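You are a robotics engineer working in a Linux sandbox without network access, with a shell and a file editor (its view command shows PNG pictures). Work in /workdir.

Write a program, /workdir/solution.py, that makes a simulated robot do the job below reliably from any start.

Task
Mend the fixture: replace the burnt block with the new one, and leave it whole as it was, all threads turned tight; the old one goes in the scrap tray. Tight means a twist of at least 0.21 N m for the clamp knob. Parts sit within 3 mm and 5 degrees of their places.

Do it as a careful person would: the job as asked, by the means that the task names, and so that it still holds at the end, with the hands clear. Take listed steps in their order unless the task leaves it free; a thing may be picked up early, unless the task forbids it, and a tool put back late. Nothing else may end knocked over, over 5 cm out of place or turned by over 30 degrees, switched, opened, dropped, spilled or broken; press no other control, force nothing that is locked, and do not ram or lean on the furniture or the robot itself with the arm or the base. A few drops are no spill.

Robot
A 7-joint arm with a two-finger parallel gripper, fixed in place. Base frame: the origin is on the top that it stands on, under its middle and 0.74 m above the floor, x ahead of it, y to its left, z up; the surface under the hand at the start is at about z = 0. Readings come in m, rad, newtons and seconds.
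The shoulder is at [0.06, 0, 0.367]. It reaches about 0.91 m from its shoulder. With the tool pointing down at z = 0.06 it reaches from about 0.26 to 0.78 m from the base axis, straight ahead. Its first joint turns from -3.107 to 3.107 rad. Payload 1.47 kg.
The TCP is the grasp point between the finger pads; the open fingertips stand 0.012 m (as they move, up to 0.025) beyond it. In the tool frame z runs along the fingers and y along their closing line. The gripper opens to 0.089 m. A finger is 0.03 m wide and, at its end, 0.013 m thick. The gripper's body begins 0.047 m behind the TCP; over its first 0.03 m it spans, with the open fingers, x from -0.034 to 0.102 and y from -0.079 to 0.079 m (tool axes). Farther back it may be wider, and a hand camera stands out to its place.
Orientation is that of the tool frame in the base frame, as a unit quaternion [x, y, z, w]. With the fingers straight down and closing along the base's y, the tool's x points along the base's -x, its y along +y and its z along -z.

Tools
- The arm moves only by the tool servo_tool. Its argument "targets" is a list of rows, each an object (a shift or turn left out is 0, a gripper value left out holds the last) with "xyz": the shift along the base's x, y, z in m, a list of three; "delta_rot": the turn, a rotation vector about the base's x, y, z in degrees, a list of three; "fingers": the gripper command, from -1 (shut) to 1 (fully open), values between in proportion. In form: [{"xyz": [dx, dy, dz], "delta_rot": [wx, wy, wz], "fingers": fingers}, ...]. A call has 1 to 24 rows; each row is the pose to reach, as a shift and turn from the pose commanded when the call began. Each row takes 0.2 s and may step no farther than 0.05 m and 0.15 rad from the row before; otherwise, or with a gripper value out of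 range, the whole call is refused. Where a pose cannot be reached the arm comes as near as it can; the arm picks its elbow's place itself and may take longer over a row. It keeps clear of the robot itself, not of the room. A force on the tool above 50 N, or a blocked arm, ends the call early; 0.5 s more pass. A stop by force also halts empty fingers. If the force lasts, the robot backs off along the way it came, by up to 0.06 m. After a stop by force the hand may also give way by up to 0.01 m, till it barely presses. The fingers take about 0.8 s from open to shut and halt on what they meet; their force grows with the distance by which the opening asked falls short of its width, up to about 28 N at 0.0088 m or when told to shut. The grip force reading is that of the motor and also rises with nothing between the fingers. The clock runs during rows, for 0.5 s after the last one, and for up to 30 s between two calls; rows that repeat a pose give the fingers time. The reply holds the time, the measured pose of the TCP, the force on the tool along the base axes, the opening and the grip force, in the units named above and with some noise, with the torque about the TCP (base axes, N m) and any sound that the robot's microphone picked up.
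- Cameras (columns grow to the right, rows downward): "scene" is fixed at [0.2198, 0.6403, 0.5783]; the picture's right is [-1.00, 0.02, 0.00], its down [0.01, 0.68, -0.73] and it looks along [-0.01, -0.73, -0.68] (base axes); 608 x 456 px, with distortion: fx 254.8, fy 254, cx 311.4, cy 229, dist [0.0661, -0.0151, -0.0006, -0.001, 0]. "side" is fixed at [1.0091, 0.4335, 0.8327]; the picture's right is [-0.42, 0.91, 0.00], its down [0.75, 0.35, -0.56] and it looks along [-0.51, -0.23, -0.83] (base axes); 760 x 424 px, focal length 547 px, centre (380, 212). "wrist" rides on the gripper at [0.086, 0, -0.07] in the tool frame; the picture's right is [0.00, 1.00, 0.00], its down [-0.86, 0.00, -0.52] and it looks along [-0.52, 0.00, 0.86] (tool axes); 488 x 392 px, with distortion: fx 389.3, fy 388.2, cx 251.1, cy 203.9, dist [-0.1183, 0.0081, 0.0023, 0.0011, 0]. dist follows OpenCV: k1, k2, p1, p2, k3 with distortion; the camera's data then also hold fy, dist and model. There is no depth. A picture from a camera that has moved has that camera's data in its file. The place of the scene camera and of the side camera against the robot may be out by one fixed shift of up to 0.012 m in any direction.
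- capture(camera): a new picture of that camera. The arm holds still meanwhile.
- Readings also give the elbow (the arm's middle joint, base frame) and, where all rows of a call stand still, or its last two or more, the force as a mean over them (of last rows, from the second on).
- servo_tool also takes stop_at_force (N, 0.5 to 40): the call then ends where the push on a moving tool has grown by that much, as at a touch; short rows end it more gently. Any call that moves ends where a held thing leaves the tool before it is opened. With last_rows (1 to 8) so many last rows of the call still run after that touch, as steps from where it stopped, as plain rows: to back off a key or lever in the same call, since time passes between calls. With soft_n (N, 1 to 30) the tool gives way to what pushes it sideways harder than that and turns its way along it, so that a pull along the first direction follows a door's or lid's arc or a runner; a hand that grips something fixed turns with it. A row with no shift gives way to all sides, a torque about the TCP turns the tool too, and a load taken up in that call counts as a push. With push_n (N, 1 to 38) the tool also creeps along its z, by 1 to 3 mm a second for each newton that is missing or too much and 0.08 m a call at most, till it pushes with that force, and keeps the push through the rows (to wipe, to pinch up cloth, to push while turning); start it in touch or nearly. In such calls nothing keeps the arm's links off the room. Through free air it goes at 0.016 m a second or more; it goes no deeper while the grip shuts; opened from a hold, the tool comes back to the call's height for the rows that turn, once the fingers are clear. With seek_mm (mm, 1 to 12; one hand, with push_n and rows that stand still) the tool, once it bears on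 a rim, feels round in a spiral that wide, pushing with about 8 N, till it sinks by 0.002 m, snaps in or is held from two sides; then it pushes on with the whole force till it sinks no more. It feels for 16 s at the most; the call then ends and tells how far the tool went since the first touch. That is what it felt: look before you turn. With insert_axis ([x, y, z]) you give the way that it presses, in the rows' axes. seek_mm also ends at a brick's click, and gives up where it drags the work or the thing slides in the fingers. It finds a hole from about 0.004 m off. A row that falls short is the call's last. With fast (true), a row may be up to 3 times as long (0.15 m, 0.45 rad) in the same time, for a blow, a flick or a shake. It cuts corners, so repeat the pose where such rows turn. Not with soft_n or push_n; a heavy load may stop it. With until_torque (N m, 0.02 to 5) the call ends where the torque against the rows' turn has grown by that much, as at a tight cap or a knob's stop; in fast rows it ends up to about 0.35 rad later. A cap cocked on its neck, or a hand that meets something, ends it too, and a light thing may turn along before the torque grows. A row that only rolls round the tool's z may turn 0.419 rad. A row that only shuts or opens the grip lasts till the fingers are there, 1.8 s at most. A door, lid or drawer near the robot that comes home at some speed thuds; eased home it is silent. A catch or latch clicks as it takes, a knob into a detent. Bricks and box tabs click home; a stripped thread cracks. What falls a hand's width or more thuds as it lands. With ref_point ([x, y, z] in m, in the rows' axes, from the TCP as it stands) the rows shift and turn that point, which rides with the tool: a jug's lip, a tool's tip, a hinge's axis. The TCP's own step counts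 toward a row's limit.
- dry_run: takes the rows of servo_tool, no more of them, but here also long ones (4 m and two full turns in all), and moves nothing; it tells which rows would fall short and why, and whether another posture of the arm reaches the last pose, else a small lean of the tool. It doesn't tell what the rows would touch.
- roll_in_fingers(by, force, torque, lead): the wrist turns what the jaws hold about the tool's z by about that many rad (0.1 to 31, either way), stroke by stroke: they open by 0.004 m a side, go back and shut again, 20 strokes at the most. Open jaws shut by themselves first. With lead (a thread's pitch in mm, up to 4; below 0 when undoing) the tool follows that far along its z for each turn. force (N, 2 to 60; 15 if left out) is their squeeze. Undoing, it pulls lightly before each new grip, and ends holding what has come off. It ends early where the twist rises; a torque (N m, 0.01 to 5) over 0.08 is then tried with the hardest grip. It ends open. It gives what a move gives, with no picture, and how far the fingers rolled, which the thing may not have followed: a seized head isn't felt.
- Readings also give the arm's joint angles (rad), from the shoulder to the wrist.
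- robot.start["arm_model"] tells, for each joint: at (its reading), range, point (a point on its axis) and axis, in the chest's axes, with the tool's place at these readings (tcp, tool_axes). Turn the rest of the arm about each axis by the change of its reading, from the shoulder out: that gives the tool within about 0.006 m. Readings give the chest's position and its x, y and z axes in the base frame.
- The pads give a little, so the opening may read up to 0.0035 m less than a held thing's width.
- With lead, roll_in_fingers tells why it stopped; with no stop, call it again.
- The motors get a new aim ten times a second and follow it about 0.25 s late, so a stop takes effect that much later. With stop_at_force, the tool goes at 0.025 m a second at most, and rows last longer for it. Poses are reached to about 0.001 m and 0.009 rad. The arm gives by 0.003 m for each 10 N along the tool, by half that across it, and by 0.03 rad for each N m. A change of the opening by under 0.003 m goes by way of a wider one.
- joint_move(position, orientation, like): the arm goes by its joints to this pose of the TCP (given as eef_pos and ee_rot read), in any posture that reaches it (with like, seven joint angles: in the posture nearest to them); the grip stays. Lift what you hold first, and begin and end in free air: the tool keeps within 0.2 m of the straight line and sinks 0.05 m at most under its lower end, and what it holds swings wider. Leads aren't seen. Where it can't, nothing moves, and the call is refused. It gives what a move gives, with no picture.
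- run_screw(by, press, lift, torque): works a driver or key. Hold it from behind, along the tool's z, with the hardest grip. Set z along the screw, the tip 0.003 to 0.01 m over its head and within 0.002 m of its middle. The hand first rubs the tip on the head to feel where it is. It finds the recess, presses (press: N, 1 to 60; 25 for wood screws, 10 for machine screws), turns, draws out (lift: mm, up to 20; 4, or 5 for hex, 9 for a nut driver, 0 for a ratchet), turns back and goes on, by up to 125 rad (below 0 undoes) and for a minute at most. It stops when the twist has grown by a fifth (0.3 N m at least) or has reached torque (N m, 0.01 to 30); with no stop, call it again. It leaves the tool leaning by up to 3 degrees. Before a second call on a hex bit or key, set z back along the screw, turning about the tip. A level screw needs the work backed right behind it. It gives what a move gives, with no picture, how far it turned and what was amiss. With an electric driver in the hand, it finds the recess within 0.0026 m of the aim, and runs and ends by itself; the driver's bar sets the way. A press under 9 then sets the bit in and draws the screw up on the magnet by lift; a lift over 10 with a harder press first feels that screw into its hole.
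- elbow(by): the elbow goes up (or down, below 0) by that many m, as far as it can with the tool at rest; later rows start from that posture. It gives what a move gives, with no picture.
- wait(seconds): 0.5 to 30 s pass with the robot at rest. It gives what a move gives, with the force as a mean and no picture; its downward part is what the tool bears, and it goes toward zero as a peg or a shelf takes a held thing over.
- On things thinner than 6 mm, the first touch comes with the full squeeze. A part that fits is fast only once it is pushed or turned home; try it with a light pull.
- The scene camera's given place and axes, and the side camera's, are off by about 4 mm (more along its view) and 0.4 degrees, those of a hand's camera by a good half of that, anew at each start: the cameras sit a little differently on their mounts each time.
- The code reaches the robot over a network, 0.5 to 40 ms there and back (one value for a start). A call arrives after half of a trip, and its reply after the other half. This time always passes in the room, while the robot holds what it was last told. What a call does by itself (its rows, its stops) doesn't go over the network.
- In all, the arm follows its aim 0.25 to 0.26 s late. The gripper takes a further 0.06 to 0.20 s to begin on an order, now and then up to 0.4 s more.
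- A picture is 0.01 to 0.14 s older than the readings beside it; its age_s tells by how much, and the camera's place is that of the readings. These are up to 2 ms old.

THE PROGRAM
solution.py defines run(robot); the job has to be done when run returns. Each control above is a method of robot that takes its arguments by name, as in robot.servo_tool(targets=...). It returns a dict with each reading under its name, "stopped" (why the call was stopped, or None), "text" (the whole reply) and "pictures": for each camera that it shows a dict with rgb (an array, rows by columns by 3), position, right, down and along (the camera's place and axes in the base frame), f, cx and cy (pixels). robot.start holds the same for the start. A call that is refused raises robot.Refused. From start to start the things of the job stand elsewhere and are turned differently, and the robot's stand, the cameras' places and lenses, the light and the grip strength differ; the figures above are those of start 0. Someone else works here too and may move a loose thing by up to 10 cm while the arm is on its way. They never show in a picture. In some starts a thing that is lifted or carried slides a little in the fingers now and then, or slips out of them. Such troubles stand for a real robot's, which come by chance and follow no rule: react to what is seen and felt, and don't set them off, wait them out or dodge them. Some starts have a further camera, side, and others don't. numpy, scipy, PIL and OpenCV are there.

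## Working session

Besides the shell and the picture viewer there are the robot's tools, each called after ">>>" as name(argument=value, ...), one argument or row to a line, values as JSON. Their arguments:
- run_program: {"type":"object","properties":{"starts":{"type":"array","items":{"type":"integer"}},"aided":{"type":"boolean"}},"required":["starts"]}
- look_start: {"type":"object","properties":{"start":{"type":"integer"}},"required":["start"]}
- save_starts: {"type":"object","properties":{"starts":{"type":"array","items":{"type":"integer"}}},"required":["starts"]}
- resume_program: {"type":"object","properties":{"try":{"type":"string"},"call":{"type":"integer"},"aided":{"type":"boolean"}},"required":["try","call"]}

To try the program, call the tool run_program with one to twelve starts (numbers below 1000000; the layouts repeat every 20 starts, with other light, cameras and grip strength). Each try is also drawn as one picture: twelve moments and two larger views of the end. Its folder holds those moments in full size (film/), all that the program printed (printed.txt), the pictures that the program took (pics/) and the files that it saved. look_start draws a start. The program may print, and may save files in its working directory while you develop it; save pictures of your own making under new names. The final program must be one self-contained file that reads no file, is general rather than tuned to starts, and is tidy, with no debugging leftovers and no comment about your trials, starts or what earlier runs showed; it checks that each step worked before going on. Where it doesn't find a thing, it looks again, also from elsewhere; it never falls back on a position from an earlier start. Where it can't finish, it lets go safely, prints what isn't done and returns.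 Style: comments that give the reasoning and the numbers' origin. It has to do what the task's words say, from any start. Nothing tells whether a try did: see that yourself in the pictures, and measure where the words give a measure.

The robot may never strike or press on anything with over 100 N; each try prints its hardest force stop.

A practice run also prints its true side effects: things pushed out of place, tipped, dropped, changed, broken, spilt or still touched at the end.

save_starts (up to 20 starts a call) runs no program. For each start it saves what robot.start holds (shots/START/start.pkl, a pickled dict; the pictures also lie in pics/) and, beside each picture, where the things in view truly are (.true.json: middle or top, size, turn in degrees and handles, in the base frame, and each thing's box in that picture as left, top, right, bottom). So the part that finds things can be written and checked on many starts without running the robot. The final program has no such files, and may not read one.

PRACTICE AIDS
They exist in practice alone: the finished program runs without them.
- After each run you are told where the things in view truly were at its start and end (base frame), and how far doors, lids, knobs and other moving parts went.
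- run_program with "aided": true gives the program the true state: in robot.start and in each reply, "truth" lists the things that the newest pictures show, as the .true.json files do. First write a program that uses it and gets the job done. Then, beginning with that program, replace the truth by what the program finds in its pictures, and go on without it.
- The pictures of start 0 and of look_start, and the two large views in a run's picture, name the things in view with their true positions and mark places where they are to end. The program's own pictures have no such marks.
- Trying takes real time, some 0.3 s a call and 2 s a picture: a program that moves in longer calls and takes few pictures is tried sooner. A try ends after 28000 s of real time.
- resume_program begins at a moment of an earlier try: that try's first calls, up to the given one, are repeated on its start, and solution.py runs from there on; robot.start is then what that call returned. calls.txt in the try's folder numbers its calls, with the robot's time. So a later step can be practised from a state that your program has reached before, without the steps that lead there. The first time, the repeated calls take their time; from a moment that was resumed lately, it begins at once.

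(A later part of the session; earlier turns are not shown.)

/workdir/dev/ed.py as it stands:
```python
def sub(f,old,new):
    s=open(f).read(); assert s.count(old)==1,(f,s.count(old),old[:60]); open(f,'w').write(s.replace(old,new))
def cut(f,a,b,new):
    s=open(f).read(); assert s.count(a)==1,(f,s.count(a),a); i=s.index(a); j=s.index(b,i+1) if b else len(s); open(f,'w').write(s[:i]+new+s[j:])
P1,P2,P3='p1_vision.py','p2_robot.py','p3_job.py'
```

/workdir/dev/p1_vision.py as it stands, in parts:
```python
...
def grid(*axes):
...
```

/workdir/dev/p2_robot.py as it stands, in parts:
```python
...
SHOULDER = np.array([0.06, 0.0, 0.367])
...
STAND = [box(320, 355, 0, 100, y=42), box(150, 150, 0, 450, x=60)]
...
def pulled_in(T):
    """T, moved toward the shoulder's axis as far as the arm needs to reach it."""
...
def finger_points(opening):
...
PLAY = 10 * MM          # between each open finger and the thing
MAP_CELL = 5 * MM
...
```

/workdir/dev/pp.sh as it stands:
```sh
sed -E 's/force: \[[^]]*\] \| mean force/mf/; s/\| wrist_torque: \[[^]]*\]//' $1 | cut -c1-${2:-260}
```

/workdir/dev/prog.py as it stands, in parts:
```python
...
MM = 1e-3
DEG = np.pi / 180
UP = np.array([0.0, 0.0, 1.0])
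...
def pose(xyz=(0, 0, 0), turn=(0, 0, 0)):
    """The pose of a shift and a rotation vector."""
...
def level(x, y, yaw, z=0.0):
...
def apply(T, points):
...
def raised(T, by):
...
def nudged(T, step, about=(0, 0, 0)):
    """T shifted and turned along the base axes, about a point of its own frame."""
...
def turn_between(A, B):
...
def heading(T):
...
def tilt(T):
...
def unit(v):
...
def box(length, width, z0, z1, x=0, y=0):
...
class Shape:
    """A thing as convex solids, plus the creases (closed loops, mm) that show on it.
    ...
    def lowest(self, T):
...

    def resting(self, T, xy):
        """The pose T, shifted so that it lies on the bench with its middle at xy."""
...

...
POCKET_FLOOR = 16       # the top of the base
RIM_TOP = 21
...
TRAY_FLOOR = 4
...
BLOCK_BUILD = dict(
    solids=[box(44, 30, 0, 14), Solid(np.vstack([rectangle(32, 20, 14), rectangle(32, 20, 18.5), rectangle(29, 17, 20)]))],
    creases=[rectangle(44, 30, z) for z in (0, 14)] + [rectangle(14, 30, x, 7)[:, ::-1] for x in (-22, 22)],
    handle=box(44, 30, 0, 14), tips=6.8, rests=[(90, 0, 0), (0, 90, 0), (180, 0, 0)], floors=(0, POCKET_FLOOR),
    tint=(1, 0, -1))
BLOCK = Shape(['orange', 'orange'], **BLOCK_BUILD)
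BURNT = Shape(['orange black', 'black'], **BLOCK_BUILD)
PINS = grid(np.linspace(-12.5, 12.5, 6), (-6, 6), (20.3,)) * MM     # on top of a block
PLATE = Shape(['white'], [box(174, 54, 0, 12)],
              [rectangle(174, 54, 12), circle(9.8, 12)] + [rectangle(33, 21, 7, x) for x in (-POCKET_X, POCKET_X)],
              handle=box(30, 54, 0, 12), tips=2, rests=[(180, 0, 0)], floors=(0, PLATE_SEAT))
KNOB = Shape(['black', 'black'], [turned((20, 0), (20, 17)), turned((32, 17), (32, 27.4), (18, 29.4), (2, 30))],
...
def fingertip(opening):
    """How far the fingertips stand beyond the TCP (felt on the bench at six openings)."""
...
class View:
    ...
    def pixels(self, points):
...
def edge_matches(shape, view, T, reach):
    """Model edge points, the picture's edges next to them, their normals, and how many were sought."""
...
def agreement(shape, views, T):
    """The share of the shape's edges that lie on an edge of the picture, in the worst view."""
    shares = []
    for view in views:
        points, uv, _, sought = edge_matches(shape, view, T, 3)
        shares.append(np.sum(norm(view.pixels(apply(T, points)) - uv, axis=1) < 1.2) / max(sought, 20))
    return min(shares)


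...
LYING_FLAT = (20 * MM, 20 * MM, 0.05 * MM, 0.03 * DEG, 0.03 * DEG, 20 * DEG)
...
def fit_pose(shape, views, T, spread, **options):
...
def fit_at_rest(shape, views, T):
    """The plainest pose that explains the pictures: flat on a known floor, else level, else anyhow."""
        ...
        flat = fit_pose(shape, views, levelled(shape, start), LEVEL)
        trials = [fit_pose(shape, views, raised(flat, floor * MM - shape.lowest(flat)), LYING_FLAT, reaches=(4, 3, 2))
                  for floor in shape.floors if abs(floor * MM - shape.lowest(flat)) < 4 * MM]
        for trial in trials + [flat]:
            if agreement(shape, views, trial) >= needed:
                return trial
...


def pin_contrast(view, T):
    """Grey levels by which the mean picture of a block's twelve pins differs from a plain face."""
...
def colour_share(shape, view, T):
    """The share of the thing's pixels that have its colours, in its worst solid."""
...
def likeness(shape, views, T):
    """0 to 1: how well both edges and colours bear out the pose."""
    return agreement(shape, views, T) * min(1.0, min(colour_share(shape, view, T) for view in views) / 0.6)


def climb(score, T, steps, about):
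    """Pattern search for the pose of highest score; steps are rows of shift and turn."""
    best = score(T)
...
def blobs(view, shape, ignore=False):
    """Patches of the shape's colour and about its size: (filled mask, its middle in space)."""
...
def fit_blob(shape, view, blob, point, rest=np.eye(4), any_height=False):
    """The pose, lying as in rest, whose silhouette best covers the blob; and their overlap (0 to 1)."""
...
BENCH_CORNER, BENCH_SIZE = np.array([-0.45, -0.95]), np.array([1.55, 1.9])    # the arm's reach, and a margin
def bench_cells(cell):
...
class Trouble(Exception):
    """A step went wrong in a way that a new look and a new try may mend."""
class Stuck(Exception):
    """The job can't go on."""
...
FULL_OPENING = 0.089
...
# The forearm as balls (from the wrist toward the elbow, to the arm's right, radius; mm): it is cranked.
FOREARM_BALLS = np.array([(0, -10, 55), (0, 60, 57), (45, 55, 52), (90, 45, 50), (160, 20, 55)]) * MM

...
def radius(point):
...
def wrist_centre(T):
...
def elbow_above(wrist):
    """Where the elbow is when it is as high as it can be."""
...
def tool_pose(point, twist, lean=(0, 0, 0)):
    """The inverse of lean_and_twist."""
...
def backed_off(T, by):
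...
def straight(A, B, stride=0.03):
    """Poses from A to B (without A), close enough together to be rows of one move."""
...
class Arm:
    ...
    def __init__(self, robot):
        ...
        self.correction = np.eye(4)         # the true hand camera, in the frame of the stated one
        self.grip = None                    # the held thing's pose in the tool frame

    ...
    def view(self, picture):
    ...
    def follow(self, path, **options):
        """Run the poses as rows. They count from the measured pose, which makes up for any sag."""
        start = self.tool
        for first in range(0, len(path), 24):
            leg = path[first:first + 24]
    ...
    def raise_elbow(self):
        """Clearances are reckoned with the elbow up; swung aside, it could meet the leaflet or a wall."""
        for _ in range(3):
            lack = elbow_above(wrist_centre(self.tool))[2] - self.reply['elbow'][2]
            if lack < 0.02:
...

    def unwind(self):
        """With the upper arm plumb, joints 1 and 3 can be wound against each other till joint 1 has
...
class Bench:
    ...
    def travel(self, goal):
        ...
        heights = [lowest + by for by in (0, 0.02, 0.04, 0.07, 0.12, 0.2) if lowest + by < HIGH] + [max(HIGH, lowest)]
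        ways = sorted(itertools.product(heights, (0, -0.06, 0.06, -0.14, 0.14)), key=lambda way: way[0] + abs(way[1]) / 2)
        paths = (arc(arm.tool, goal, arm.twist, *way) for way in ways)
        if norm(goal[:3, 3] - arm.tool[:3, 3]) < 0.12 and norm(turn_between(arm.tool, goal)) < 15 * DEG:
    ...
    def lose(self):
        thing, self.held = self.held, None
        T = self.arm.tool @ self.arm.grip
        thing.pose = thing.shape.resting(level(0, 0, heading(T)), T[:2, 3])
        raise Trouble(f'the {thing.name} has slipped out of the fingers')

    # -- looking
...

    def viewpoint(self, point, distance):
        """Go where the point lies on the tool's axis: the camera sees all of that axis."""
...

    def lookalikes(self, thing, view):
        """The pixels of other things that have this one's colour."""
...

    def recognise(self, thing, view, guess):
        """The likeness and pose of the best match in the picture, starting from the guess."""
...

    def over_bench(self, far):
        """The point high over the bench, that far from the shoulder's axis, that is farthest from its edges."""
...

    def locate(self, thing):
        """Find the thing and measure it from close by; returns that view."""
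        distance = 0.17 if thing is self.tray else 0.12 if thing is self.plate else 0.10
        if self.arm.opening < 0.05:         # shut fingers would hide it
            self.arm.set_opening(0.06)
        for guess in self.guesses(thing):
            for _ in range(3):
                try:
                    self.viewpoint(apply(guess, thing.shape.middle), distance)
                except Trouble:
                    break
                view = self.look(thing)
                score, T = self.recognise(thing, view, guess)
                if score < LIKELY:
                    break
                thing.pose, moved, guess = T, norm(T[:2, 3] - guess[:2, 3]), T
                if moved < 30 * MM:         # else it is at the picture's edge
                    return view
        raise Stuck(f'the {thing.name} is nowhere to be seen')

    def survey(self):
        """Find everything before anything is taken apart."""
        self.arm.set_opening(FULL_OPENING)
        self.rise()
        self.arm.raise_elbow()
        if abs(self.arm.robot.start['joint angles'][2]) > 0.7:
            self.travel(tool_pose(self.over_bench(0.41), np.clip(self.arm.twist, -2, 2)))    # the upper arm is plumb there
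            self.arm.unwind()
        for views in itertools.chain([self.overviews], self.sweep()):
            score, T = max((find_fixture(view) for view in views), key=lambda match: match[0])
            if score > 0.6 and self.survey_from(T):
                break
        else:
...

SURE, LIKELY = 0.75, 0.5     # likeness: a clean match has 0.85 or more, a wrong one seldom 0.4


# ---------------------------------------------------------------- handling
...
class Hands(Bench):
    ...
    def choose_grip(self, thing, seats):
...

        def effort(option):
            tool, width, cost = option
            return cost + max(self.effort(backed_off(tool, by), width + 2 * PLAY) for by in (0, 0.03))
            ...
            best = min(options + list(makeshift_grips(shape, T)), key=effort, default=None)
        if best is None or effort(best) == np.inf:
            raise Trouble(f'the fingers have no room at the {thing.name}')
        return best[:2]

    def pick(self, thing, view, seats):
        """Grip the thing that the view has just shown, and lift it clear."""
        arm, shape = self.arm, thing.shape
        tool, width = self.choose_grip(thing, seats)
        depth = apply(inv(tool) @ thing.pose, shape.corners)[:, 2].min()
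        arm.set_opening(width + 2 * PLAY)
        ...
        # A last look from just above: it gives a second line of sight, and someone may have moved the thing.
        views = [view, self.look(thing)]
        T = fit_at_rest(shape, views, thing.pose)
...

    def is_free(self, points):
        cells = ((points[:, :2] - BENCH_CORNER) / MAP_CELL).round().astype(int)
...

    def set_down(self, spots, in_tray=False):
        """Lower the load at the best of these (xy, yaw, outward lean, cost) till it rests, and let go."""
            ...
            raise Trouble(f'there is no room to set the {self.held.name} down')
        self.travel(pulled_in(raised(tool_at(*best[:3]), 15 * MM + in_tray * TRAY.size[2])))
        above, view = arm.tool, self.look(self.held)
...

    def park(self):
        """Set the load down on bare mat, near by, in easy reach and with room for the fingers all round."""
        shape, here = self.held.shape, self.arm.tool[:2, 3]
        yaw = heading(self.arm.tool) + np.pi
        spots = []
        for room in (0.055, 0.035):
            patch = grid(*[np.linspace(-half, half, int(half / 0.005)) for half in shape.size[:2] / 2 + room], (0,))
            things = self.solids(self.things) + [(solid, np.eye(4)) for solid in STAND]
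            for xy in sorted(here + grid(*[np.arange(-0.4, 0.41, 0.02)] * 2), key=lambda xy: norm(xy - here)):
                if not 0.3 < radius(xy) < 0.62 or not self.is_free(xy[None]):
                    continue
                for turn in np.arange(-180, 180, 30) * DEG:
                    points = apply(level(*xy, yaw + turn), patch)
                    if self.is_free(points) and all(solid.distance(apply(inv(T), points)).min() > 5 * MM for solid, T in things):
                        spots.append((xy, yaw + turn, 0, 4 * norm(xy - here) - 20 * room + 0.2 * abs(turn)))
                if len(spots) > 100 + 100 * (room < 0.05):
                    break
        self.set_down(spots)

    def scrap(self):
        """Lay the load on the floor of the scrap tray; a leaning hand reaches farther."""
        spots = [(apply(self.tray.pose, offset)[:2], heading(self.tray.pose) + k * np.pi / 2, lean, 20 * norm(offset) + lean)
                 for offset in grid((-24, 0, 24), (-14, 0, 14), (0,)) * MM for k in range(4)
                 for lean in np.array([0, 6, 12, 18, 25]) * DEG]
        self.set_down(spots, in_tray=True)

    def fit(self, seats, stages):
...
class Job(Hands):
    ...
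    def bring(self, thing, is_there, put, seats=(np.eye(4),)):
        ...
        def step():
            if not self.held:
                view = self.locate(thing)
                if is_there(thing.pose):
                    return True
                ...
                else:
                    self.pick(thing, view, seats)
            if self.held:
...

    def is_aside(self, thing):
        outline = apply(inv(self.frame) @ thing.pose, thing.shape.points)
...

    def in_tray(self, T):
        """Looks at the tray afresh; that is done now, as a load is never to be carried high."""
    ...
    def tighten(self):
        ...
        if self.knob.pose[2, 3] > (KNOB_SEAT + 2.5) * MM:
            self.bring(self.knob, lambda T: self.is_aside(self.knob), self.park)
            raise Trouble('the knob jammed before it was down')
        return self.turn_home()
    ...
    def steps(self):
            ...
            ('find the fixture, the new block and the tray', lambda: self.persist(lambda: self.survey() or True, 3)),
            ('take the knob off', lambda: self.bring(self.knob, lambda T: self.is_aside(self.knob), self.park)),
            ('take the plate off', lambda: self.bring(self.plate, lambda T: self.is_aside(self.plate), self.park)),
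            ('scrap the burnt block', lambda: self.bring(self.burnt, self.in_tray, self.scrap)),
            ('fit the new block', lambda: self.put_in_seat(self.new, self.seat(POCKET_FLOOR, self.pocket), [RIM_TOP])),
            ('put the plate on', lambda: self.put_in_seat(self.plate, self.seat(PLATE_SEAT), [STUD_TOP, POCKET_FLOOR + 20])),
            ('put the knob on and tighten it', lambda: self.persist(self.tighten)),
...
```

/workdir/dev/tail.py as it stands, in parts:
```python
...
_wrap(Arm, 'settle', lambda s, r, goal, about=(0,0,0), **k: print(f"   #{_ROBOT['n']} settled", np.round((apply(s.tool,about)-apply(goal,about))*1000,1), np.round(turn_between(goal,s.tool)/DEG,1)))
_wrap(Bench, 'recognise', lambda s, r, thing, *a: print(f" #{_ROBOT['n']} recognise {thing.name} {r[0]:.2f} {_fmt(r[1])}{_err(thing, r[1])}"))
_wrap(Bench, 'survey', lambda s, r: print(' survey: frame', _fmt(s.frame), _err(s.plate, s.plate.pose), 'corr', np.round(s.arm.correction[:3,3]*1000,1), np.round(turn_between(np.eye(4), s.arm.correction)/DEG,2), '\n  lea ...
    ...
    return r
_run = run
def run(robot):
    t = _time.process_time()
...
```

```bash
cd /workdir/dev; python3 - <<'E'
from ed import *
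sub(P1,'''    handle=box(44, 30, 0, 14), tips=6.8, rests=[(90, 0, 0), (0, 90, 0), (180, 0, 0)], floors=(0, POCKET_FLOOR),
    tint=(1, 0, -1))
BLOCK = Shape(['orange', 'orange'], **BLOCK_BUILD)
BURNT = Shape(['orange black', 'black'], **BLOCK_BUILD)
''','''    handle=box(44, 30, 0, 14), tips=6.8, rests=[(90, 0, 0), (0, 90, 0), (180, 0, 0)], tint=(0.4, 0.8, -1.2))
BLOCK = Shape(['orange', 'orange'], floors=(0, POCKET_FLOOR), **BLOCK_BUILD)
BURNT = Shape(['orange black', 'black'], floors=(0, TRAY_FLOOR, POCKET_FLOOR), **BLOCK_BUILD)
UPENDED = pose((0, 0, 14 * MM), (np.pi, 0, 0))                       # leaves a block's body in its place
''')
sub(P1,"tips=2, rests=[(180, 0, 0)], floors","tips=2, floors")
sub(P1,'''    def resting(self, T, xy):''','''    def off_floor(self, T):
        """How far it is over the nearest of its floors."""
        return min(self.lowest(T) - np.array(self.floors) * MM, key=abs)

    def resting(self, T, xy):''')
sub(P1,'''        trials = [fit_pose(shape, views, raised(flat, floor * MM - shape.lowest(flat)), LYING_FLAT, reaches=(4, 3, 2))
                  for floor in shape.floors if abs(floor * MM - shape.lowest(flat)) < 4 * MM]
        for trial in trials + [flat]:
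''','''        trials = [flat]
        if abs(shape.off_floor(flat)) < 4 * MM:
            trials.insert(0, fit_pose(shape, views, raised(flat, -shape.off_floor(flat)), LYING_FLAT, reaches=(4, 3, 2)))
        for trial in trials:
''')
sub(P1,'''    """0 to 1: how well both edges and colours bear out the pose."""
    return agreement(shape, views, T) * min(1.0, min(colour_share(shape, view, T) for view in views) / 0.6)
''','''    """0 to 1: how well both edges and colours bear out the pose."""
    return agreement(shape, views, T) * min(1.0, min(colour_share(shape, view, T) for view in views) / 0.6)


SURE, LIKELY, FAINT = 0.85, 0.55, 0.35      # likeness of a clean match, a usable one, and one worth a second look
''')
cut(P2,"\n\nSURE, LIKELY = 0.75",None,"")
sub(P2,"FOREARM_BALLS = np.array([(0, -10, 55), (0, 60, 57), (45, 55, 52), (90, 45, 50), (160, 20, 55)]) * MM","FOREARM_BALLS = np.array([(0, -10, 62), (0, 60, 67), (45, 55, 62), (90, 45, 60), (160, 20, 65)]) * MM")
cut(P2,"        for _ in range(3):\n            lack =","    def unwind",'''        for allowed in (3 * MM, 15 * MM, 15 * MM):
            lack = elbow_above(wrist_centre(self.tool))[2] - self.reply['elbow'][2]
            if lack > allowed:
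                self.do('elbow', by=float(lack + 3 * MM))

''')
cut(P2,"        ways = sorted(itertools.product(heights","        paths = (arc",'''        bulges = {bulge: abs(bulge) / 2 for bulge in (0, -0.03, -0.06, 0.06, -0.14, 0.14)}
        if self.held:                   # keep it 10 cm in from the bench's edge
            for bulge in bulges:
                way = np.array(arc(arm.tool, goal, arm.twist, lowest, bulge))[:, :3, 3]
                bulges[bulge] += max(self.outline.distance(way).max() + 0.1, 0)
        ways = sorted(itertools.product(heights, bulges), key=lambda way: way[0] + bulges[way[1]])
''')
cut(P2,"    def viewpoint(self","    def lookalikes",'''    def viewpoint(self, point, distance, unlike=()):
        """Go where the point shows just above the fingers (24 degrees off the tool's axis, from the camera),
        that far beyond the TCP; and from another side than in the given views."""
        camera = self.arm.mount[:3, 3]

        def aimed(twist, lean, far):
            beside = camera[0] - (far - camera[2]) * np.tan(24 * DEG)
            return tool_pose(point, twist, (0, -lean * DEG, 0)) @ pose((-beside, 0, -far))

        def effort(T):
            alike = sum(norm(turn_between(view.tool, T)) < 70 * DEG for view in unlike)
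            return self.effort(T, gap=15 * MM) + 5 * norm(T[:3, 3] - point) + alike

        best = min((aimed(twist, lean, distance + farther) for lean in (0, 12, 25, 40) for farther in (0, 0.05, 0.15)
                    for twist in [self.arm.twist, *np.arange(-150, 151, 30) * DEG]), key=effort)
        if effort(best) == np.inf:
            raise Trouble(f'there is no room to look at {point.round(3)}')
        self.travel(best)

''')
cut(P2,"    def recognise(self","    def over_bench",'''    def recognise(self, thing, views, guess):
        """The likeness and pose of the best match in the pictures, starting from the guess."""
        shape = thing.shape

        def fitted(T):
            T = fit_at_rest(shape, views, T)
            taken = any(other.pose is not None and norm(other.pose[:3, 3] - T[:3, 3]) < 8 * MM
                        for other in self.parts if other is not thing and other.shape.solids is shape.solids)
            score = 0 if taken or shape.lowest(T) < -6 * MM else likeness(shape, views, T)
            if shape is BLOCK and tilt(T) < 45 * DEG and max(pin_contrast(view, T) for view in views) < 15:
                score *= 0.6            # the underside has the same outline; pins give 35 or more
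            return score, T

        def plausible(match):
            """An underside has few edges and fits easily; things mostly stand upright, and on something."""
            score, T = match
            return score * (1 + 0.2 * (tilt(T) < 30 * DEG) + 0.1 * (abs(shape.off_floor(T)) < MM))

        matches = [fitted(guess)]
        if matches[0][0] < SURE:
            for blob, point in blobs(views[-1], shape, self.lookalikes(thing, views[-1])):
                covers = [fit_blob(shape, views[-1], blob, point, rest, any_height=True) for rest in shape.rests]
                matches += [fitted(T) for overlap, T in covers if overlap > 0.5]
        score, T = max(matches, key=plausible)
        if 0.2 < score < SURE:          # it may lean on something
            matches += [fitted(nudged(T, np.r_[0, 0, 0, sign * 17 * DEG * T[:3, axis]], shape.middle))
                        for axis in range(3) if abs(T[2, axis]) < 0.8 for sign in (1, -1)]
        score, T = max(matches, key=plausible)
        if shape in (BLOCK, BURNT) and tilt(T) > 45 * DEG:
            matches.append(fitted(T @ UPENDED))
        return max(matches, key=plausible)

''')
cut(P2,"    def locate(self","    def survey(self",'''    def locate(self, thing):
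        """Find the thing and measure it from close by; returns the views that show it.
        One view tells its height poorly, so unless it plainly lies flat on a floor, two are taken."""
        shape = thing.shape
        distance = 0.17 if thing is self.tray else 0.13 if thing is self.plate else 0.10
        if self.arm.opening < 0.05:         # shut fingers would hide it
            self.arm.set_opening(0.06)
        for T in self.guesses(thing):
            views = []
            for _ in range(3):
                aim = apply(T, shape.middle)
                try:
                    self.viewpoint(aim, distance, unlike=views[-1:])
                except Trouble:
                    break
                views = views[-1:] + [self.look(thing)]
                score, T = self.recognise(thing, views[-1:], T)
                if score < FAINT:
                    break
                centred = norm(apply(T, shape.middle) - aim) < 30 * MM
                flat = tilt(T) < 1 * DEG and (shape.is_round or abs(shape.off_floor(T)) < 0.5 * MM)
                if score >= SURE and centred and flat:
                    thing.pose = T
                    return views[-1:]
                if len(views) == 2:
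                    score, both = self.recognise(thing, views, T)
                    if score >= LIKELY:
                        thing.pose = both
                        return views
        raise Stuck(f'the {thing.name} is nowhere to be seen')

''')
sub(P2,'''        T = self.arm.tool @ self.arm.grip
        thing.pose = thing.shape.resting(level(0, 0, heading(T)), T[:2, 3])
''','''        T = self.arm.tool @ self.arm.grip
        back = (self.arm.before - self.arm.tool)[:2, 3]         # the arm runs on some 6 cm before it stops
        thing.pose = thing.shape.resting(level(0, 0, heading(T)), T[:2, 3] + unit(back) * min(norm(back), 0.06))
''')
sub(P2,'''        start = self.tool
        for first''','''        start = self.before = self.tool
        for first''')
sub(P2,'''        self.grip = None                    # the held''','''        self.before = self.tool             # where the last move began
        self.grip = None                    # the held''')
# pick
sub(P3,'''        if best is None or effort(best) == np.inf:
            raise Trouble(f'the fingers have no room at the {thing.name}')
        return best[:2]
''','''        return best[:2] if best and effort(best) < np.inf else None

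    def distance_to_others(self, thing, T):
        """How far the thing, lying at T, would be from everything else, as seen from above."""
        outline = apply(T, thing.shape.points) * (1, 1, 0) + 2 * MM * UP
        return min(solid.distance(apply(inv(S), outline)).min()
                   for solid, S in self.solids([other for other in self.things if other is not thing]))

    def drag_clear(self, thing):
        """Slide a thing that is hemmed in out into the open, with the shut fingertips on its back."""
        arm, T = self.arm, thing.pose
        back = apply(T, thing.shape.middle) * (1, 1, 0) + apply(T, thing.shape.corners)[:, 2].max() * UP

        def merit(shift):
            room = [self.distance_to_others(thing, pose(shift * share) @ T) for share in (0, 0.2, 0.5, 1)]
            return (min(room[-1], 0.035) + 3 * (min(room) - room[0]) - 0.15 * norm(shift)
                    - max(self.outline.distance(back + shift) + 0.08, 0) - max(radius(back + shift) - 0.62, 0))

        shift = max((apply(level(0, 0, k * 15 * DEG), (far, 0, 0)) for k in range(24) for far in (0.025, 0.05, 0.08)), key=merit)
        tool = min((backed_off(tool_pose(back, twist * DEG, (0, -lean * DEG, 0)), fingertip(0) + 5 * MM)
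                    for twist in range(-120, 121, 30) for lean in (0, 15, 30)), key=lambda T: self.effort(T, 0, gap=0))
        if self.effort(tool, 0, gap=0) == np.inf:
            raise Trouble(f'the hand has no room at the {thing.name}')
        arm.set_opening(0)
        self.travel(raised(tool, 20 * MM))
        if arm.feel_to(raised(tool, -20 * MM), 3):
            arm.follow(straight(arm.tool, pose(shift) @ arm.tool, 5 * MM), push_n=5)
            thing.pose = pose(shift) @ T
        arm.follow(straight(arm.tool, raised(arm.tool, 30 * MM)))
''')
sub(P3,'''    def pick(self, thing, view, seats):
        """Grip the thing that the view has just shown, and lift it clear."""
        arm, shape = self.arm, thing.shape
        tool, width = self.choose_grip(thing, seats)
''','''    def pick(self, thing, views, seats):
        """Grip the thing that the views have just shown, and lift it clear."""
        arm, shape = self.arm, thing.shape
        choice = self.choose_grip(thing, seats)
        if not choice:
            self.drag_clear(thing)
            raise Trouble(f'the fingers had no room at the {thing.name}')
        tool, width = choice
''')
sub(P3,"views = [view, self.look(thing)]","views = views + [self.look(thing)]")
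sub(P3,"view = self.locate(thing)\n","views = self.locate(thing)\n")
sub(P3,"self.pick(thing, view, seats)","self.pick(thing, views, seats)")
cut(P3,"    def is_aside(self","    def in_tray",'''    def put_aside(self, thing):
        self.bring(thing, lambda T: self.distance_to_others(thing, T) > 25 * MM, self.park)

''')
sub(P3,"            self.bring(self.knob, lambda T: self.is_aside(self.knob), self.park)\n","            self.put_aside(self.knob)\n")
sub(P3,"lambda: self.bring(self.knob, lambda T: self.is_aside(self.knob), self.park)","lambda: self.put_aside(self.knob)")
sub(P3,"lambda: self.bring(self.plate, lambda T: self.is_aside(self.plate), self.park)","lambda: self.put_aside(self.plate)")
sub(P3,'''            ('put the plate on',''','''            ('check the other block', lambda: self.put_in_seat(self.sound, self.seat(POCKET_FLOOR, -self.pocket), [RIM_TOP])),
            ('put the plate on',''')
sub('tail.py',"_run = run\n",'''_INJECT = 0.0
_follow = Arm.follow
def _drop(self, path, **options):
    job = _ROBOT['job']; rng = _ROBOT['rng']
    long = len(path) > 3 and job.held and (not options or options.get('stop_at_force') == 15)
    if long and _ROBOT.get('drops', 0) < 4 and rng.random() < _INJECT:
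        _ROBOT['drops'] = _ROBOT.get('drops', 0) + 1
        k = int(rng.integers(len(path) // 2, len(path)) if options else rng.integers(0, min(len(path), 9))); leg = (path + [path[-1]] * 3)[:k + 3]
        start = self.before = self.tool; f = float(min(2 * (self.opening + 0.012) / FULL_OPENING - 1, 1))
        rows = [dict({'xyz': (T[:3, 3] - start[:3, 3]).tolist(), 'delta_rot': (turn_between(start, T) / DEG).tolist()}, **({'fingers': f} if j >= k else {})) for j, T in enumerate(leg)]
        self.do('servo_tool', targets=rows[:24]); self.follow([raised(self.tool, 0.02)]); self.before = start; self.set_opening(0)
        _b.print(f"#{_ROBOT['n']} INJECTED")
        return 'the held thing left the tool'
    return _follow(self, path, **options)
Arm.follow = _drop
def _init(self, r, robot):
    _ROBOT['job'] = self; _ROBOT['rng'] = np.random.default_rng(int(robot.start['pictures']['wrist']['rgb'].sum()))
_wrap(Bench, '__init__', _init)
_run = run
''')
sub('tail.py','''f" #{_ROBOT['n']} recognise {thing.name} {r[0]:.2f}''','''f" #{_ROBOT['n']} recognise{len(a[0])} {thing.name} {r[0]:.2f}''')
E
sed -i 's/^if \[ "\$1" = final.*/if [ "$1" = final ]; then cp prog.py ..\/solution.py; else cat prog.py tail.py | sed "s\/^_INJECT = 0.0\/_INJECT = ${1:-0.0}\/" > ..\/solution.py; fi/' mk.sh; cat mk.sh; bash mk.sh; grep -n "^_INJECT" ../solution.py
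```

```text
cd /workdir/dev
cat p1_vision.py p2_robot.py p3_job.py > prog.py
if [ "$1" = final ]; then cp prog.py ../solution.py; else cat prog.py tail.py | sed "s/^_INJECT = 0.0/_INJECT = ${1:-0.0}/" > ../solution.py; fi
python3 -c "import ast;ast.parse(open('/workdir/solution.py').read())"; wc -l ../solution.py
1669 ../solution.py
1647:_INJECT = 0.0
```

>>> run_program(
  starts=[4,8,9,10,11,12],
  aided=true,
)

```text
start 4: the program ran to its end; ended at 692 s after 264 calls; force stops 0; side effects: none; picture: runs/015_start4/film.png
truly, at the start (base frame, m): block middle [0.25, 0.428, 0.026], turned 90.0 degrees; block middle [0.277, 0.143, 0.01], turned -31.0 degrees; guide plate middle [0.25, 0.48, 0.036], turned 90.0 degrees; clamp knob middle [0.25, 0.48, 0.057], turned 90.0 degrees; burnt block middle [0.25, 0.532, 0.026], turned 90.0 degrees; scrap top [0.245, 0.716, 0.004], turned 82.0 degrees; fixture leaflet middle [-0.05, 0.426, 0.133], turned 108.0 degrees
truly, at the end (base frame, m): block middle [0.25, 0.428, 0.026], turned 90.0 degrees; block middle [0.25, 0.532, 0.026], turned -90.0 degrees; guide plate middle [0.25, 0.48, 0.036], turned 89.0 degrees; clamp knob middle [0.25, 0.48, 0.057], turned -23.0 degrees; burnt block middle [0.245, 0.712, 0.014], turned 80.0 degrees; scrap top [0.245, 0.716, 0.004], turned 82.0 degrees; fixture leaflet middle [-0.05, 0.426, 0.133], turned 108.0 degrees; exchange stand middle [0.176, 0.301, 0.005], turned 110.0 degrees; scrap tray middle [0.245, 0.716, 0.014], turned 82.0 degrees
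#157 LOST guide plate at foot [251.1, 480.4, 66.7] yaw 89.9 tilt 0.1
#157 the guide plate has slipped out of the fingers; trying again
#263 The fixture is mended; the knob took 0.36 N m.
cpu 53 calls 264

start 8: the program ran to its end; ended at 711 s after 243 calls; force stops 0; side effects: none; picture: runs/015_start8/film.png
truly, at the start (base frame, m): block middle [0.428, -0.25, 0.026], turned 0.0 degrees; block middle [0.239, -0.3, 0.014], turned 94.0 degrees; guide plate middle [0.48, -0.25, 0.036], turned 0.0 degrees; clamp knob middle [0.48, -0.25, 0.057], turned 0.0 degrees; burnt block middle [0.532, -0.25, 0.026], turned 0.0 degrees; scrap top [0.708, -0.207, 0.004], turned 16.0 degrees; exchange stand middle [0.29, -0.313, 0.005], turned 8.0 degrees
truly, at the end (base frame, m): block middle [0.428, -0.25, 0.026], turned 0.0 degrees; block middle [0.532, -0.25, 0.026], turned 180.0 degrees; guide plate middle [0.48, -0.25, 0.036], turned -1.0 degrees; clamp knob middle [0.48, -0.25, 0.057], turned -98.0 degrees; burnt block middle [0.708, -0.208, 0.014], turned 16.0 degrees; scrap top [0.708, -0.207, 0.004], turned 16.0 degrees; exchange stand middle [0.29, -0.313, 0.005], turned 8.0 degrees; scrap tray middle [0.708, -0.207, 0.014], turned 16.0 degrees; fixture leaflet middle [0.608, 0.074, 0.133], turned -11.0 degrees
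#116 the new block is no longer as it was; trying again
#242 The fixture is mended; the knob took 0.36 N m.
cpu 79 calls 243

start 9: the program ran to its end; ended at 319 s after 86 calls; force stops 0; side effects: none; picture: runs/015_start9/film.png
truly, at the start (base frame, m): block middle [0.2, 0.378, 0.026], turned 90.0 degrees; block middle [0.336, 0.221, 0.01], turned 113.0 degrees; guide plate middle [0.2, 0.43, 0.036], turned 90.0 degrees; clamp knob middle [0.2, 0.43, 0.057], turned 90.0 degrees; burnt block middle [0.2, 0.482, 0.026], turned 90.0 degrees; scrap top [0.232, 0.679, 0.004], turned 120.0 degrees; exchange stand middle [0.069, 0.196, 0.005], turned 66.0 degrees
truly, at the end (base frame, m): block middle [0.2, 0.378, 0.026], turned 90.0 degrees; block middle [0.336, 0.221, 0.01], turned 113.0 degrees; guide plate middle [0.2, 0.429, 0.036], turned 90.0 degrees; clamp knob middle [0.323, 0.509, 0.015], turned 58.0 degrees; burnt block middle [0.2, 0.482, 0.026], turned 90.0 degrees; scrap top [0.232, 0.679, 0.004], turned 120.0 degrees; fixture leaflet middle [-0.034, 0.546, 0.133], turned 96.0 degrees; scrap tray middle [0.232, 0.679, 0.014], turned 120.0 degrees
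#82 there is no room to set the guide plate down; trying again
#82 there is no room to set the guide plate down; trying again
#82 there is no room to set the guide plate down; trying again
#82 there is no room to set the guide plate down; trying again
#82 there is no room to set the guide plate down; trying again
#82 there is no room to set the guide plate down; trying again
#82 there is no room to set the guide plate down; trying again
#82 there is no room to set the guide plate down; trying again
#82 there is no room to set the guide plate down; trying again
#82 there is no room to set the guide plate down; trying again
#82 there is no room to set the guide plate down; trying again
#82 there is no room to set the guide plate down; trying again
#82 there is no room to set the guide plate down; trying again
#82 there is no room to set the guide plate down; trying again
#82 there is no room to set the guide plate down; trying again
#82 there is no room to set the guide plate down; trying again
#82 Stopped, as it kept going wrong. Not done: take the plate off, scrap the burnt block, fit the new block, check the other block, put the plate on, put the knob on and tighten it.
#82 there is no room to set the guide plate down; trying again
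#82 there is no room to set the guide plate down; trying again
#82 there is no room to set the guide plate down; trying again
cpu 41 calls 86

start 10: the program ran to its end; ended at 676 s after 243 calls; force stops 0; side effects: none; picture: runs/015_start10/film.png
truly, at the start (base frame, m): block middle [0.409, 0.197, 0.026], turned 45.0 degrees; block middle [0.282, 0.056, 0.01], turned -119.0 degrees; guide plate middle [0.445, 0.233, 0.036], turned 45.0 degrees; clamp knob middle [0.445, 0.233, 0.057], turned 45.0 degrees; burnt block middle [0.482, 0.27, 0.026], turned 45.0 degrees; scrap top [0.67, 0.339, 0.004], turned 72.0 degrees; fixture leaflet middle [0.351, 0.521, 0.133], turned 63.0 degrees; exchange stand middle [0.2, 0.144, 0.005], turned 22.0 degrees
truly, at the end (base frame, m): block middle [0.408, 0.197, 0.026], turned 45.0 degrees; block middle [0.482, 0.27, 0.026], turned -135.0 degrees; guide plate middle [0.444, 0.233, 0.036], turned 44.0 degrees; clamp knob middle [0.445, 0.233, 0.057], turned -41.0 degrees; burnt block middle [0.669, 0.339, 0.014], turned 73.0 degrees; scrap top [0.67, 0.339, 0.004], turned 72.0 degrees; fixture leaflet middle [0.351, 0.521, 0.133], turned 63.0 degrees; scrap tray middle [0.67, 0.339, 0.014], turned 72.0 degrees
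#242 The fixture is mended; the knob took 0.37 N m.
cpu 59 calls 243

start 11: the program ran to its end; ended at 696 s after 264 calls; force stops 0; side effects: none; picture: runs/015_start11/film.png
truly, at the start (base frame, m): block middle [0.472, 0.25, 0.026], turned -180.0 degrees; block middle [0.667, 0.131, 0.01], turned 39.0 degrees; guide plate middle [0.42, 0.25, 0.036], turned -180.0 degrees; clamp knob middle [0.42, 0.25, 0.057], turned -180.0 degrees; burnt block middle [0.368, 0.25, 0.026], turned -180.0 degrees; scrap top [0.16, 0.29, 0.004], turned 160.0 degrees; scrap tray middle [0.16, 0.29, 0.014], turned 160.0 degrees
truly, at the end (base frame, m): block middle [0.472, 0.25, 0.026], turned 180.0 degrees; block middle [0.368, 0.25, 0.026], turned 0.0 degrees; guide plate middle [0.421, 0.25, 0.036], turned 180.0 degrees; clamp knob middle [0.42, 0.25, 0.057], turned 66.0 degrees; burnt block middle [0.164, 0.303, 0.014], turned 70.0 degrees; scrap top [0.16, 0.29, 0.004], turned 160.0 degrees; fixture leaflet middle [0.449, -0.062, 0.133], turned -171.0 degrees; exchange stand middle [0.585, 0.132, 0.005], turned -177.0 degrees; scrap tray middle [0.16, 0.29, 0.014], turned 160.0 degrees
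#153 the guide plate is no longer as it was; trying again
#263 The fixture is mended; the knob took 0.38 N m.
cpu 51 calls 264

start 12: the program ran to its end; ended at 649 s after 235 calls; force stops 0; side effects: none; picture: runs/015_start12/film.png
truly, at the start (base frame, m): block middle [0.409, 0.126, 0.026], turned 45.0 degrees; block middle [0.384, 0.238, 0.01], turned -157.0 degrees; guide plate middle [0.445, 0.163, 0.036], turned 45.0 degrees; clamp knob middle [0.445, 0.163, 0.057], turned 45.0 degrees; burnt block middle [0.482, 0.199, 0.026], turned 45.0 degrees; scrap top [0.652, 0.392, 0.004], turned 47.0 degrees; fixture leaflet middle [0.325, 0.441, 0.133], turned 48.0 degrees; scrap tray middle [0.652, 0.392, 0.014], turned 47.0 degrees; exchange stand middle [0.227, 0.135, 0.005], turned 47.0 degrees
truly, at the end (base frame, m): block middle [0.408, 0.126, 0.026], turned 45.0 degrees; block middle [0.482, 0.199, 0.026], turned -135.0 degrees; guide plate middle [0.444, 0.163, 0.036], turned 45.0 degrees; clamp knob middle [0.445, 0.163, 0.057], turned -43.0 degrees; burnt block middle [0.649, 0.39, 0.014], turned 45.0 degrees; scrap top [0.652, 0.392, 0.004], turned 47.0 degrees; fixture leaflet middle [0.325, 0.441, 0.133], turned 48.0 degrees; exchange stand middle [0.227, 0.135, 0.005], turned 47.0 degrees
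#234 The fixture is mended; the knob took 0.38 N m.
cpu 50 calls 235
```

View /workdir/runs/015_start9/film.png

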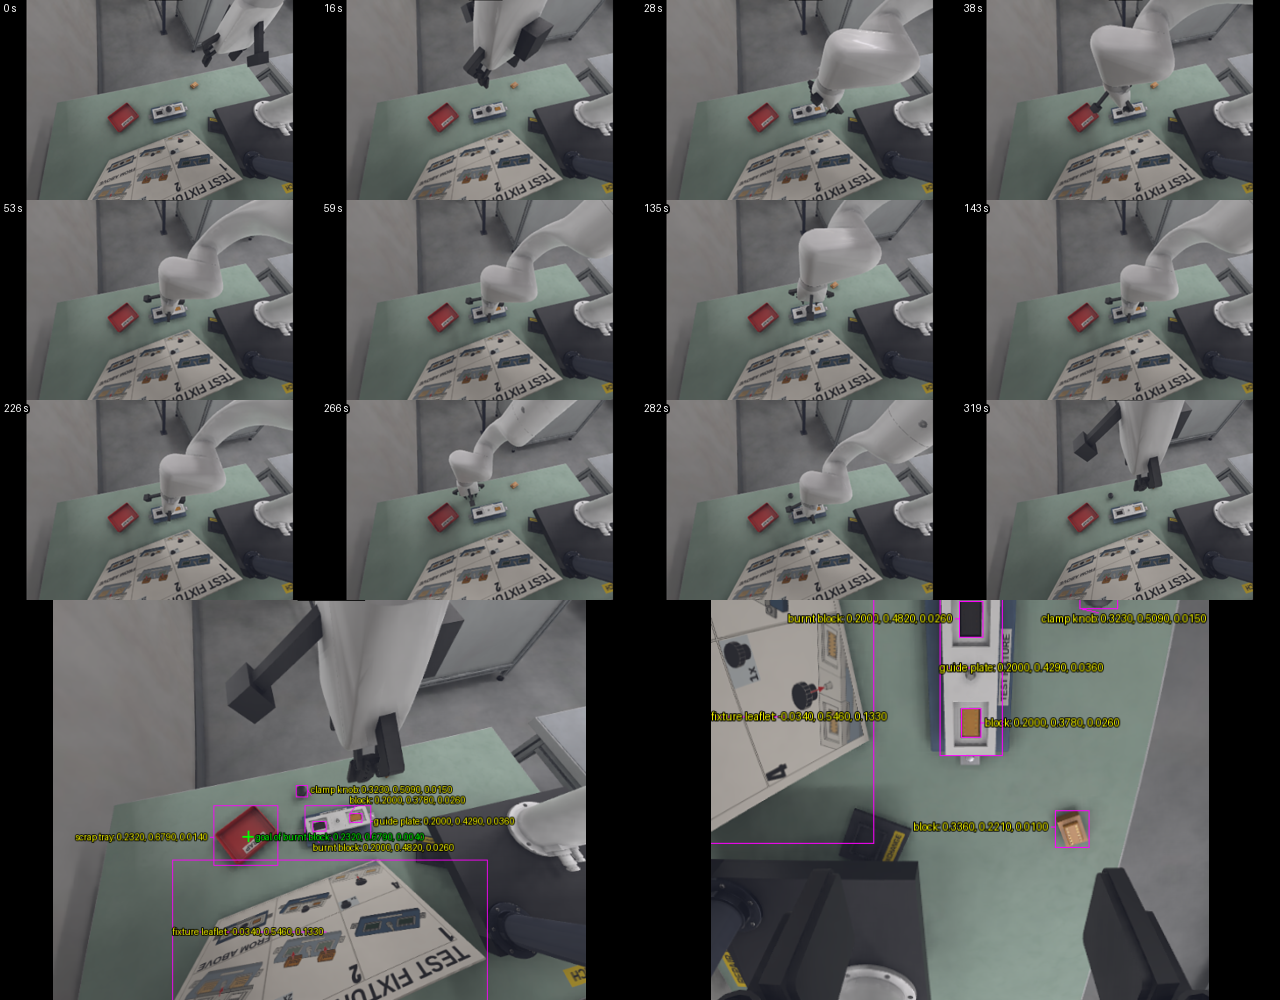

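```bash
cd /workdir; bash dev/pp.sh runs/015_start8/log.txt 200 | grep -v "servo_tool {} \[.*grasp_force: 0.[0-9]$" | sed -n '/scrap the burnt/,/fit the new/p' | grep -v ' at \[\|elbow'; bash dev/pp.sh runs/015_start11/log.txt 200 | grep -B8 -A8 "no longer" | grep -v ' at \[\|elbow'; grep -h "recognise" runs/015_start*/log.txt | awk '{print $2,$3,$4,$5}' | sed 's/\[.*//' | sort | uniq -c | sort -k3,3 -k2,2 | awk '{printf "%s; ", $0}' | tr -s ' '
```

```text
done: scrap the burnt block
      like 0.51 edges 0.51 colour 0.62
 #111 recognise1 new block 0.94 [239.1, -298.6, 0.6] yaw 94.4 tilt 15.9 ERR [-2.7, 1.1, -3.8] dyaw 0.4 truetilt 18
      like 1.00 edges 1.00 colour 0.98
 #113 recognise1 new block 1.00 [241.9, -298.9, 4.0] yaw 94.2 tilt 17.7 ERR [-0.1, 0.5, -0.5] dyaw 0.2 truetilt 18
 #113 recognise2 new block 0.63 [241.6, -299.5, 5.1] yaw 93.9 tilt 17.7 ERR [-0.4, 0.1, 0.6] dyaw -0.1 truetilt 18
      like 0.41 edges 0.41 colour 0.89
the new block is no longer as it was; trying again
      like 0.98 edges 0.98 colour 0.97
 #118 recognise1 new block 0.98 [240.7, -299.6, 3.6] yaw 93.8 tilt 17.0 ERR [-1.2, -0.2, -0.9] dyaw -0.2 truetilt 18
      like 1.00 edges 1.00 colour 0.98
 #120 recognise1 new block 1.00 [241.2, -298.5, 2.8] yaw 94.1 tilt 17.1 ERR [-0.6, 0.8, -1.7] dyaw 0.1 truetilt 18
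 #120 recognise2 new block 0.82 [241.3, -299.8, 4.6] yaw 93.9 tilt 17.3 ERR [-0.7, -0.1, 0.1] dyaw -0.1 truetilt 18
      like 0.83 edges 0.83 colour 0.96
 #123 close_on new block [241.1, -299.6, 4.2] yaw 94.0 tilt 17.6 ERR [-0.8, -0.0, -0.3] dyaw -0.0 truetilt 18 lean [16. -6.  0.] twist 0.45 w 0.030
   #127 settled [-0.2  0.2 -0.2] [-0.1  0.2  0.1]
   #128 t=428.1 servo_tool {} [0.2317, -0.3007, 0.0343] j7 -0.93 mf: [0.06, 0.19, 0.41]  | width: 0.0301 | grasp_force: 27.5
      like 0.87 edges 0.87 colour 0.95
 #131 grip new block True [-1.1  0.6 32.6] pitch 1.4 ERR [-0.8, -0.1, -1.4] dyaw -0.6 truetilt 2
   #137 settled [ 0.3 -0.2 -0.4] [ 0.3 -0.4  0.3]
   #138 t=440.4 servo_tool {'stop_at_force': 5} [0.5314, -0.2499, 0.0479] j7 -0.68 force: [-0.3, 0.9, 1.6]  | width: 0.0301 | grasp_force: 27.9 | stopped in row 3: the force on the tool changed by as 
 #138 let_go new block [531.1, -250.2, 15.3] yaw 180.0 tilt 0.1
      like 1.00 edges 1.00 colour 0.94
 #143 recognise1 new block 1.00 [532.0, -250.0, 16.0] yaw -179.8 tilt 0.0 ERR [0.0, -0.0, 0.0] dyaw 0.2 truetilt 0
done: fit the new block
 #148 recognise1 sound block 1.00 [472.4, 249.9, 16.0] yaw 0.2 tilt 0.0 ERR [0.4, -0.1, -0.0] dyaw 0.2 truetilt 0
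done: check the other block
      like 1.00 edges 1.00 colour 0.86
 #150 recognise1 guide plate 1.00 [380.2, 368.8, 0.0] yaw 0.3 tilt 0.0 ERR [0.2, -0.2, 0.0] dyaw 0.3 truetilt 0
   #151 t=418.7 servo_tool {} [0.3823, 0.3689, 0.1361] j7 0.72 mf: [0.12, -0.02, -0.19]  | width: 0.0737 | grasp_force: 0.0
      like 0.04 edges 0.05 colour 0.48
the guide plate is no longer as it was; trying again
      like 0.09 edges 0.15 colour 0.37
 #155 recognise1 guide plate 1.00 [460.0, 354.5, -0.0] yaw 0.3 tilt 0.0 ERR [0.0, 0.5, -0.0] dyaw 0.3 truetilt 0
      like 0.99 edges 0.99 colour 0.81
 #157 recognise1 guide plate 0.99 [459.8, 354.3, -0.0] yaw 0.3 tilt 0.0 ERR [-0.2, 0.3, -0.0] dyaw 0.3 truetilt 0
   #158 t=430.2 servo_tool {} [0.4621, 0.3501, 0.1354] j7 1.98 mf: [0.57, -0.05, 0.29]  | width: 0.0737 | grasp_force: 0.1
 1 recognise1 burnt block 0.71; 1 recognise1 burnt block 0.75; 1 recognise1 burnt block 0.76; 1 recognise1 burnt block 0.94; 1 recognise1 burnt block 0.95; 1 recognise1 burnt block 0.98; 2 recognise1 burnt block 0.90; 2 recognise1 burnt block 0.91; 3 recognise1 burnt block 1.00; 1 recognise2 burnt block 0.71; 1 recognise2 burnt block 0.72; 1 recognise1 guide plate 0.00; 1 recognise1 guide plate 0.62; 1 recognise1 guide plate 0.76; 1 recognise1 guide plate 0.78; 1 recognise1 guide plate 0.79; 1 recognise1 guide plate 0.85; 1 recognise1 guide plate 0.90; 1 recognise1 guide plate 0.91; 1 recognise1 guide plate 0.92; 1 recognise1 guide plate 0.95; 1 recognise1 guide plate 0.97; 5 recognise1 guide plate 0.99; 12 recognise1 guide plate 1.00; 1 recognise2 guide plate 0.99; 1 recognise1 knob 0.92 ; 1 recognise1 knob 0.93 ; 1 recognise1 knob 0.96 ; 3 recognise1 knob 0.95 ; 4 recognise1 knob 0.98 ; 5 recognise1 knob 0.97 ; 8 recognise1 knob 0.99 ; 22 recognise1 knob 1.00 ;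 1 recognise1 new block 0.99; 3 recognise1 new block 0.94; 3 recognise1 new block 0.98; 6 recognise1 new block 1.00; 1 recognise2 new block 0.63; 1 recognise2 new block 0.82; 1 recognise1 scrap tray 0.81; 1 recognise1 scrap tray 0.85; 1 recognise1 scrap tray 0.92; 1 recognise1 scrap tray 1.00; 2 recognise1 scrap tray 0.93; 3 recognise1 scrap tray 0.98; 3 recognise1 scrap tray 0.99; 2 recognise1 sound block 1.00; 3 recognise1 sound block 0.98; 
```

```bash
cd /workdir/dev; python3 - <<'E'
from ed import *
sub(P1,'''    shares = []
    for view in views:
        points, uv, _, sought = edge_matches(shape, view, T, 3)
        shares.append(np.sum(norm(view.pixels(apply(T, points)) - uv, axis=1) < 1.2) / max(sought, 20))
''','''    shares = []
    near = 1.2 if len(views) == 1 else 2.0      # px; views disagree by what the calibration leaves
    for view in views:
        points, uv, _, sought = edge_matches(shape, view, T, 3)
        shares.append(np.sum(norm(view.pixels(apply(T, points)) - uv, axis=1) < near) / max(sought, 20))
''')
cut(P3,"    def is_free(self","    def set_down(self","")
cut(P3,"        def effort(option):\n            opening = min","        self.travel(pulled_in(raised(tool_at",'''        least, best = np.inf, None
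        for *spot, cost in sorted(spots, key=lambda spot: spot[-1]):
            if cost < least:
                effort = cost + self.effort(raised(tool_at(*spot), 3 * MM), arm.opening + 2 * PLAY, gap=0)
                if effort < least:
                    least, best = effort, spot
        if best is None:
            raise Trouble(f'there is no room to set the {self.held.name} down')
''')
s=open(P3).read().replace("*best[:3]","*best"); open(P3,'w').write(s)
cut(P3,"    def park(self","    def scrap(self",'''    def park(self):
        """Set the load down on bare mat: near by, in easy reach, and with up to 5 cm of room round it."""
        arm, shape = self.arm, self.held.shape
        cells = np.insert(bench_cells(MAP_CELL), 2, 2 * MM, axis=2)
        room = (cv2.distanceTransform(self.free.astype(np.uint8), cv2.DIST_L2, 5) - 0.5) * MAP_CELL
        for solid, T in self.solids(self.things) + [(solid, np.eye(4)) for solid in STAND]:
            room[self.free] = np.minimum(room[self.free], solid.distance(apply(inv(T), cells[self.free])))
        places = cells[::3, ::3][room[::3, ::3] > 25 * MM][:, :2]
        far = norm(places - SHOULDER[:2], axis=1)
        costs = 3 * norm(places - arm.tool[:2, 3], axis=1) + 10 * np.abs(far - np.clip(far, 0.32, 0.58))
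        spots = []
        for turn in np.arange(-180, 180, 15) * DEG:
            yaw = heading(arm.tool) + np.pi + turn
            T = shape.resting(level(0, 0, yaw) @ setting_down(arm.grip)[0] @ arm.grip, np.zeros(2))

            def room_round(points):
                at = ((places[:, None] + points[:, :2] - BENCH_CORNER) / MAP_CELL).round().astype(int)
                return room[tuple(np.clip(at, 0, np.array(room.shape) - 1).T)].min(0)

            fingers = apply(T @ inv(arm.grip), finger_points(arm.opening + 2 * PLAY)[:12:2] * [[(1, 1, 1)], [(1, -1, 1)]])
            left = np.minimum(room_round(apply(T, shape.points)), room_round(np.vstack(fingers)) + 10 * MM)
            spots += [(xy, yaw, 0, cost + 0.2 * abs(turn) - 25 * min(gap, 0.05))
                      for xy, cost, gap in zip(places, costs, left) if gap > 14 * MM and cost < 3]
        self.set_down(spots)

''')
sub(P3,"self.distance_to_others(thing, T) > 25 * MM","self.distance_to_others(thing, T) > 8 * MM")
E
grep -n "def finger_points" -A6 p2_robot.py; python3 - <<'E'
import sys; sys.path.insert(0,'/workdir/dev')
from prog import *
print((finger_points(.074)*1000).round())
E
```

```text
115:def finger_points(opening):
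116-    tip, half = fingertip(opening), opening / 2
117-    pad = grid((-15 * MM, 0, 15 * MM), (half, half + 13 * MM), (tip, tip - 14 * MM))
118-    links = grid((-16 * MM, 16 * MM), (half + 30 * MM,), (tip - 30 * MM, tip - 50 * MM))
119-    return np.vstack([pad, links, pad * (1, -1, 1), links * (1, -1, 1)])
120-
121-
[[-15.  37.  18.]
 [-15.  37.   4.]
 [-15.  50.  18.]
 [-15.  50.   4.]
 [  0.  37.  18.]
 [  0.  37.   4.]
 [  0.  50.  18.]
 [  0.  50.   4.]
 [ 15.  37.  18.]
 [ 15.  37.   4.]
 [ 15.  50.  18.]
 [ 15.  50.   4.]
 [-16.  67. -12.]
 [-16.  67. -32.]
 [ 16.  67. -12.]
 [ 16.  67. -32.]
 [-15. -37.  18.]
 [-15. -37.   4.]
 [-15. -50.  18.]
 [-15. -50.   4.]
 [  0. -37.  18.]
 [  0. -37.   4.]
 [  0. -50.  18.]
 [  0. -50.   4.]
 [ 15. -37.  18.]
 [ 15. -37.   4.]
 [ 15. -50.  18.]
 [ 15. -50.   4.]
 [-16. -67. -12.]
 [-16. -67. -32.]
 [ 16. -67. -12.]
 [ 16. -67. -32.]]
```

```bash
cd /workdir/dev; python3 - <<'E'
from ed import *
cut(P3,"        spots = []\n        for turn in np.arange(-180, 180, 15)","            spots += [(xy, yaw, 0",'''        aside = arm.opening / 2 + PLAY + 13 * MM
        fingertips = grid((-15 * MM, 15 * MM), (-aside, aside), (fingertip(arm.opening),))

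        def room_round(points):
            at = ((places[:, None] + points[:, :2] - BENCH_CORNER) / MAP_CELL).round().astype(int)
            return room[tuple(np.clip(at, 0, np.array(room.shape) - 1).T)].min(0)

        spots = []
        for turn in np.arange(-180, 180, 15) * DEG:
            yaw = heading(arm.tool) + np.pi + turn
            T = shape.resting(level(0, 0, yaw) @ setting_down(arm.grip)[0] @ arm.grip, np.zeros(2))
            left = np.minimum(room_round(apply(T, shape.points)), room_round(apply(T @ inv(arm.grip), fingertips)) + 10 * MM)
''')
E
bash mk.sh
```

```text
1674 ../solution.py
```

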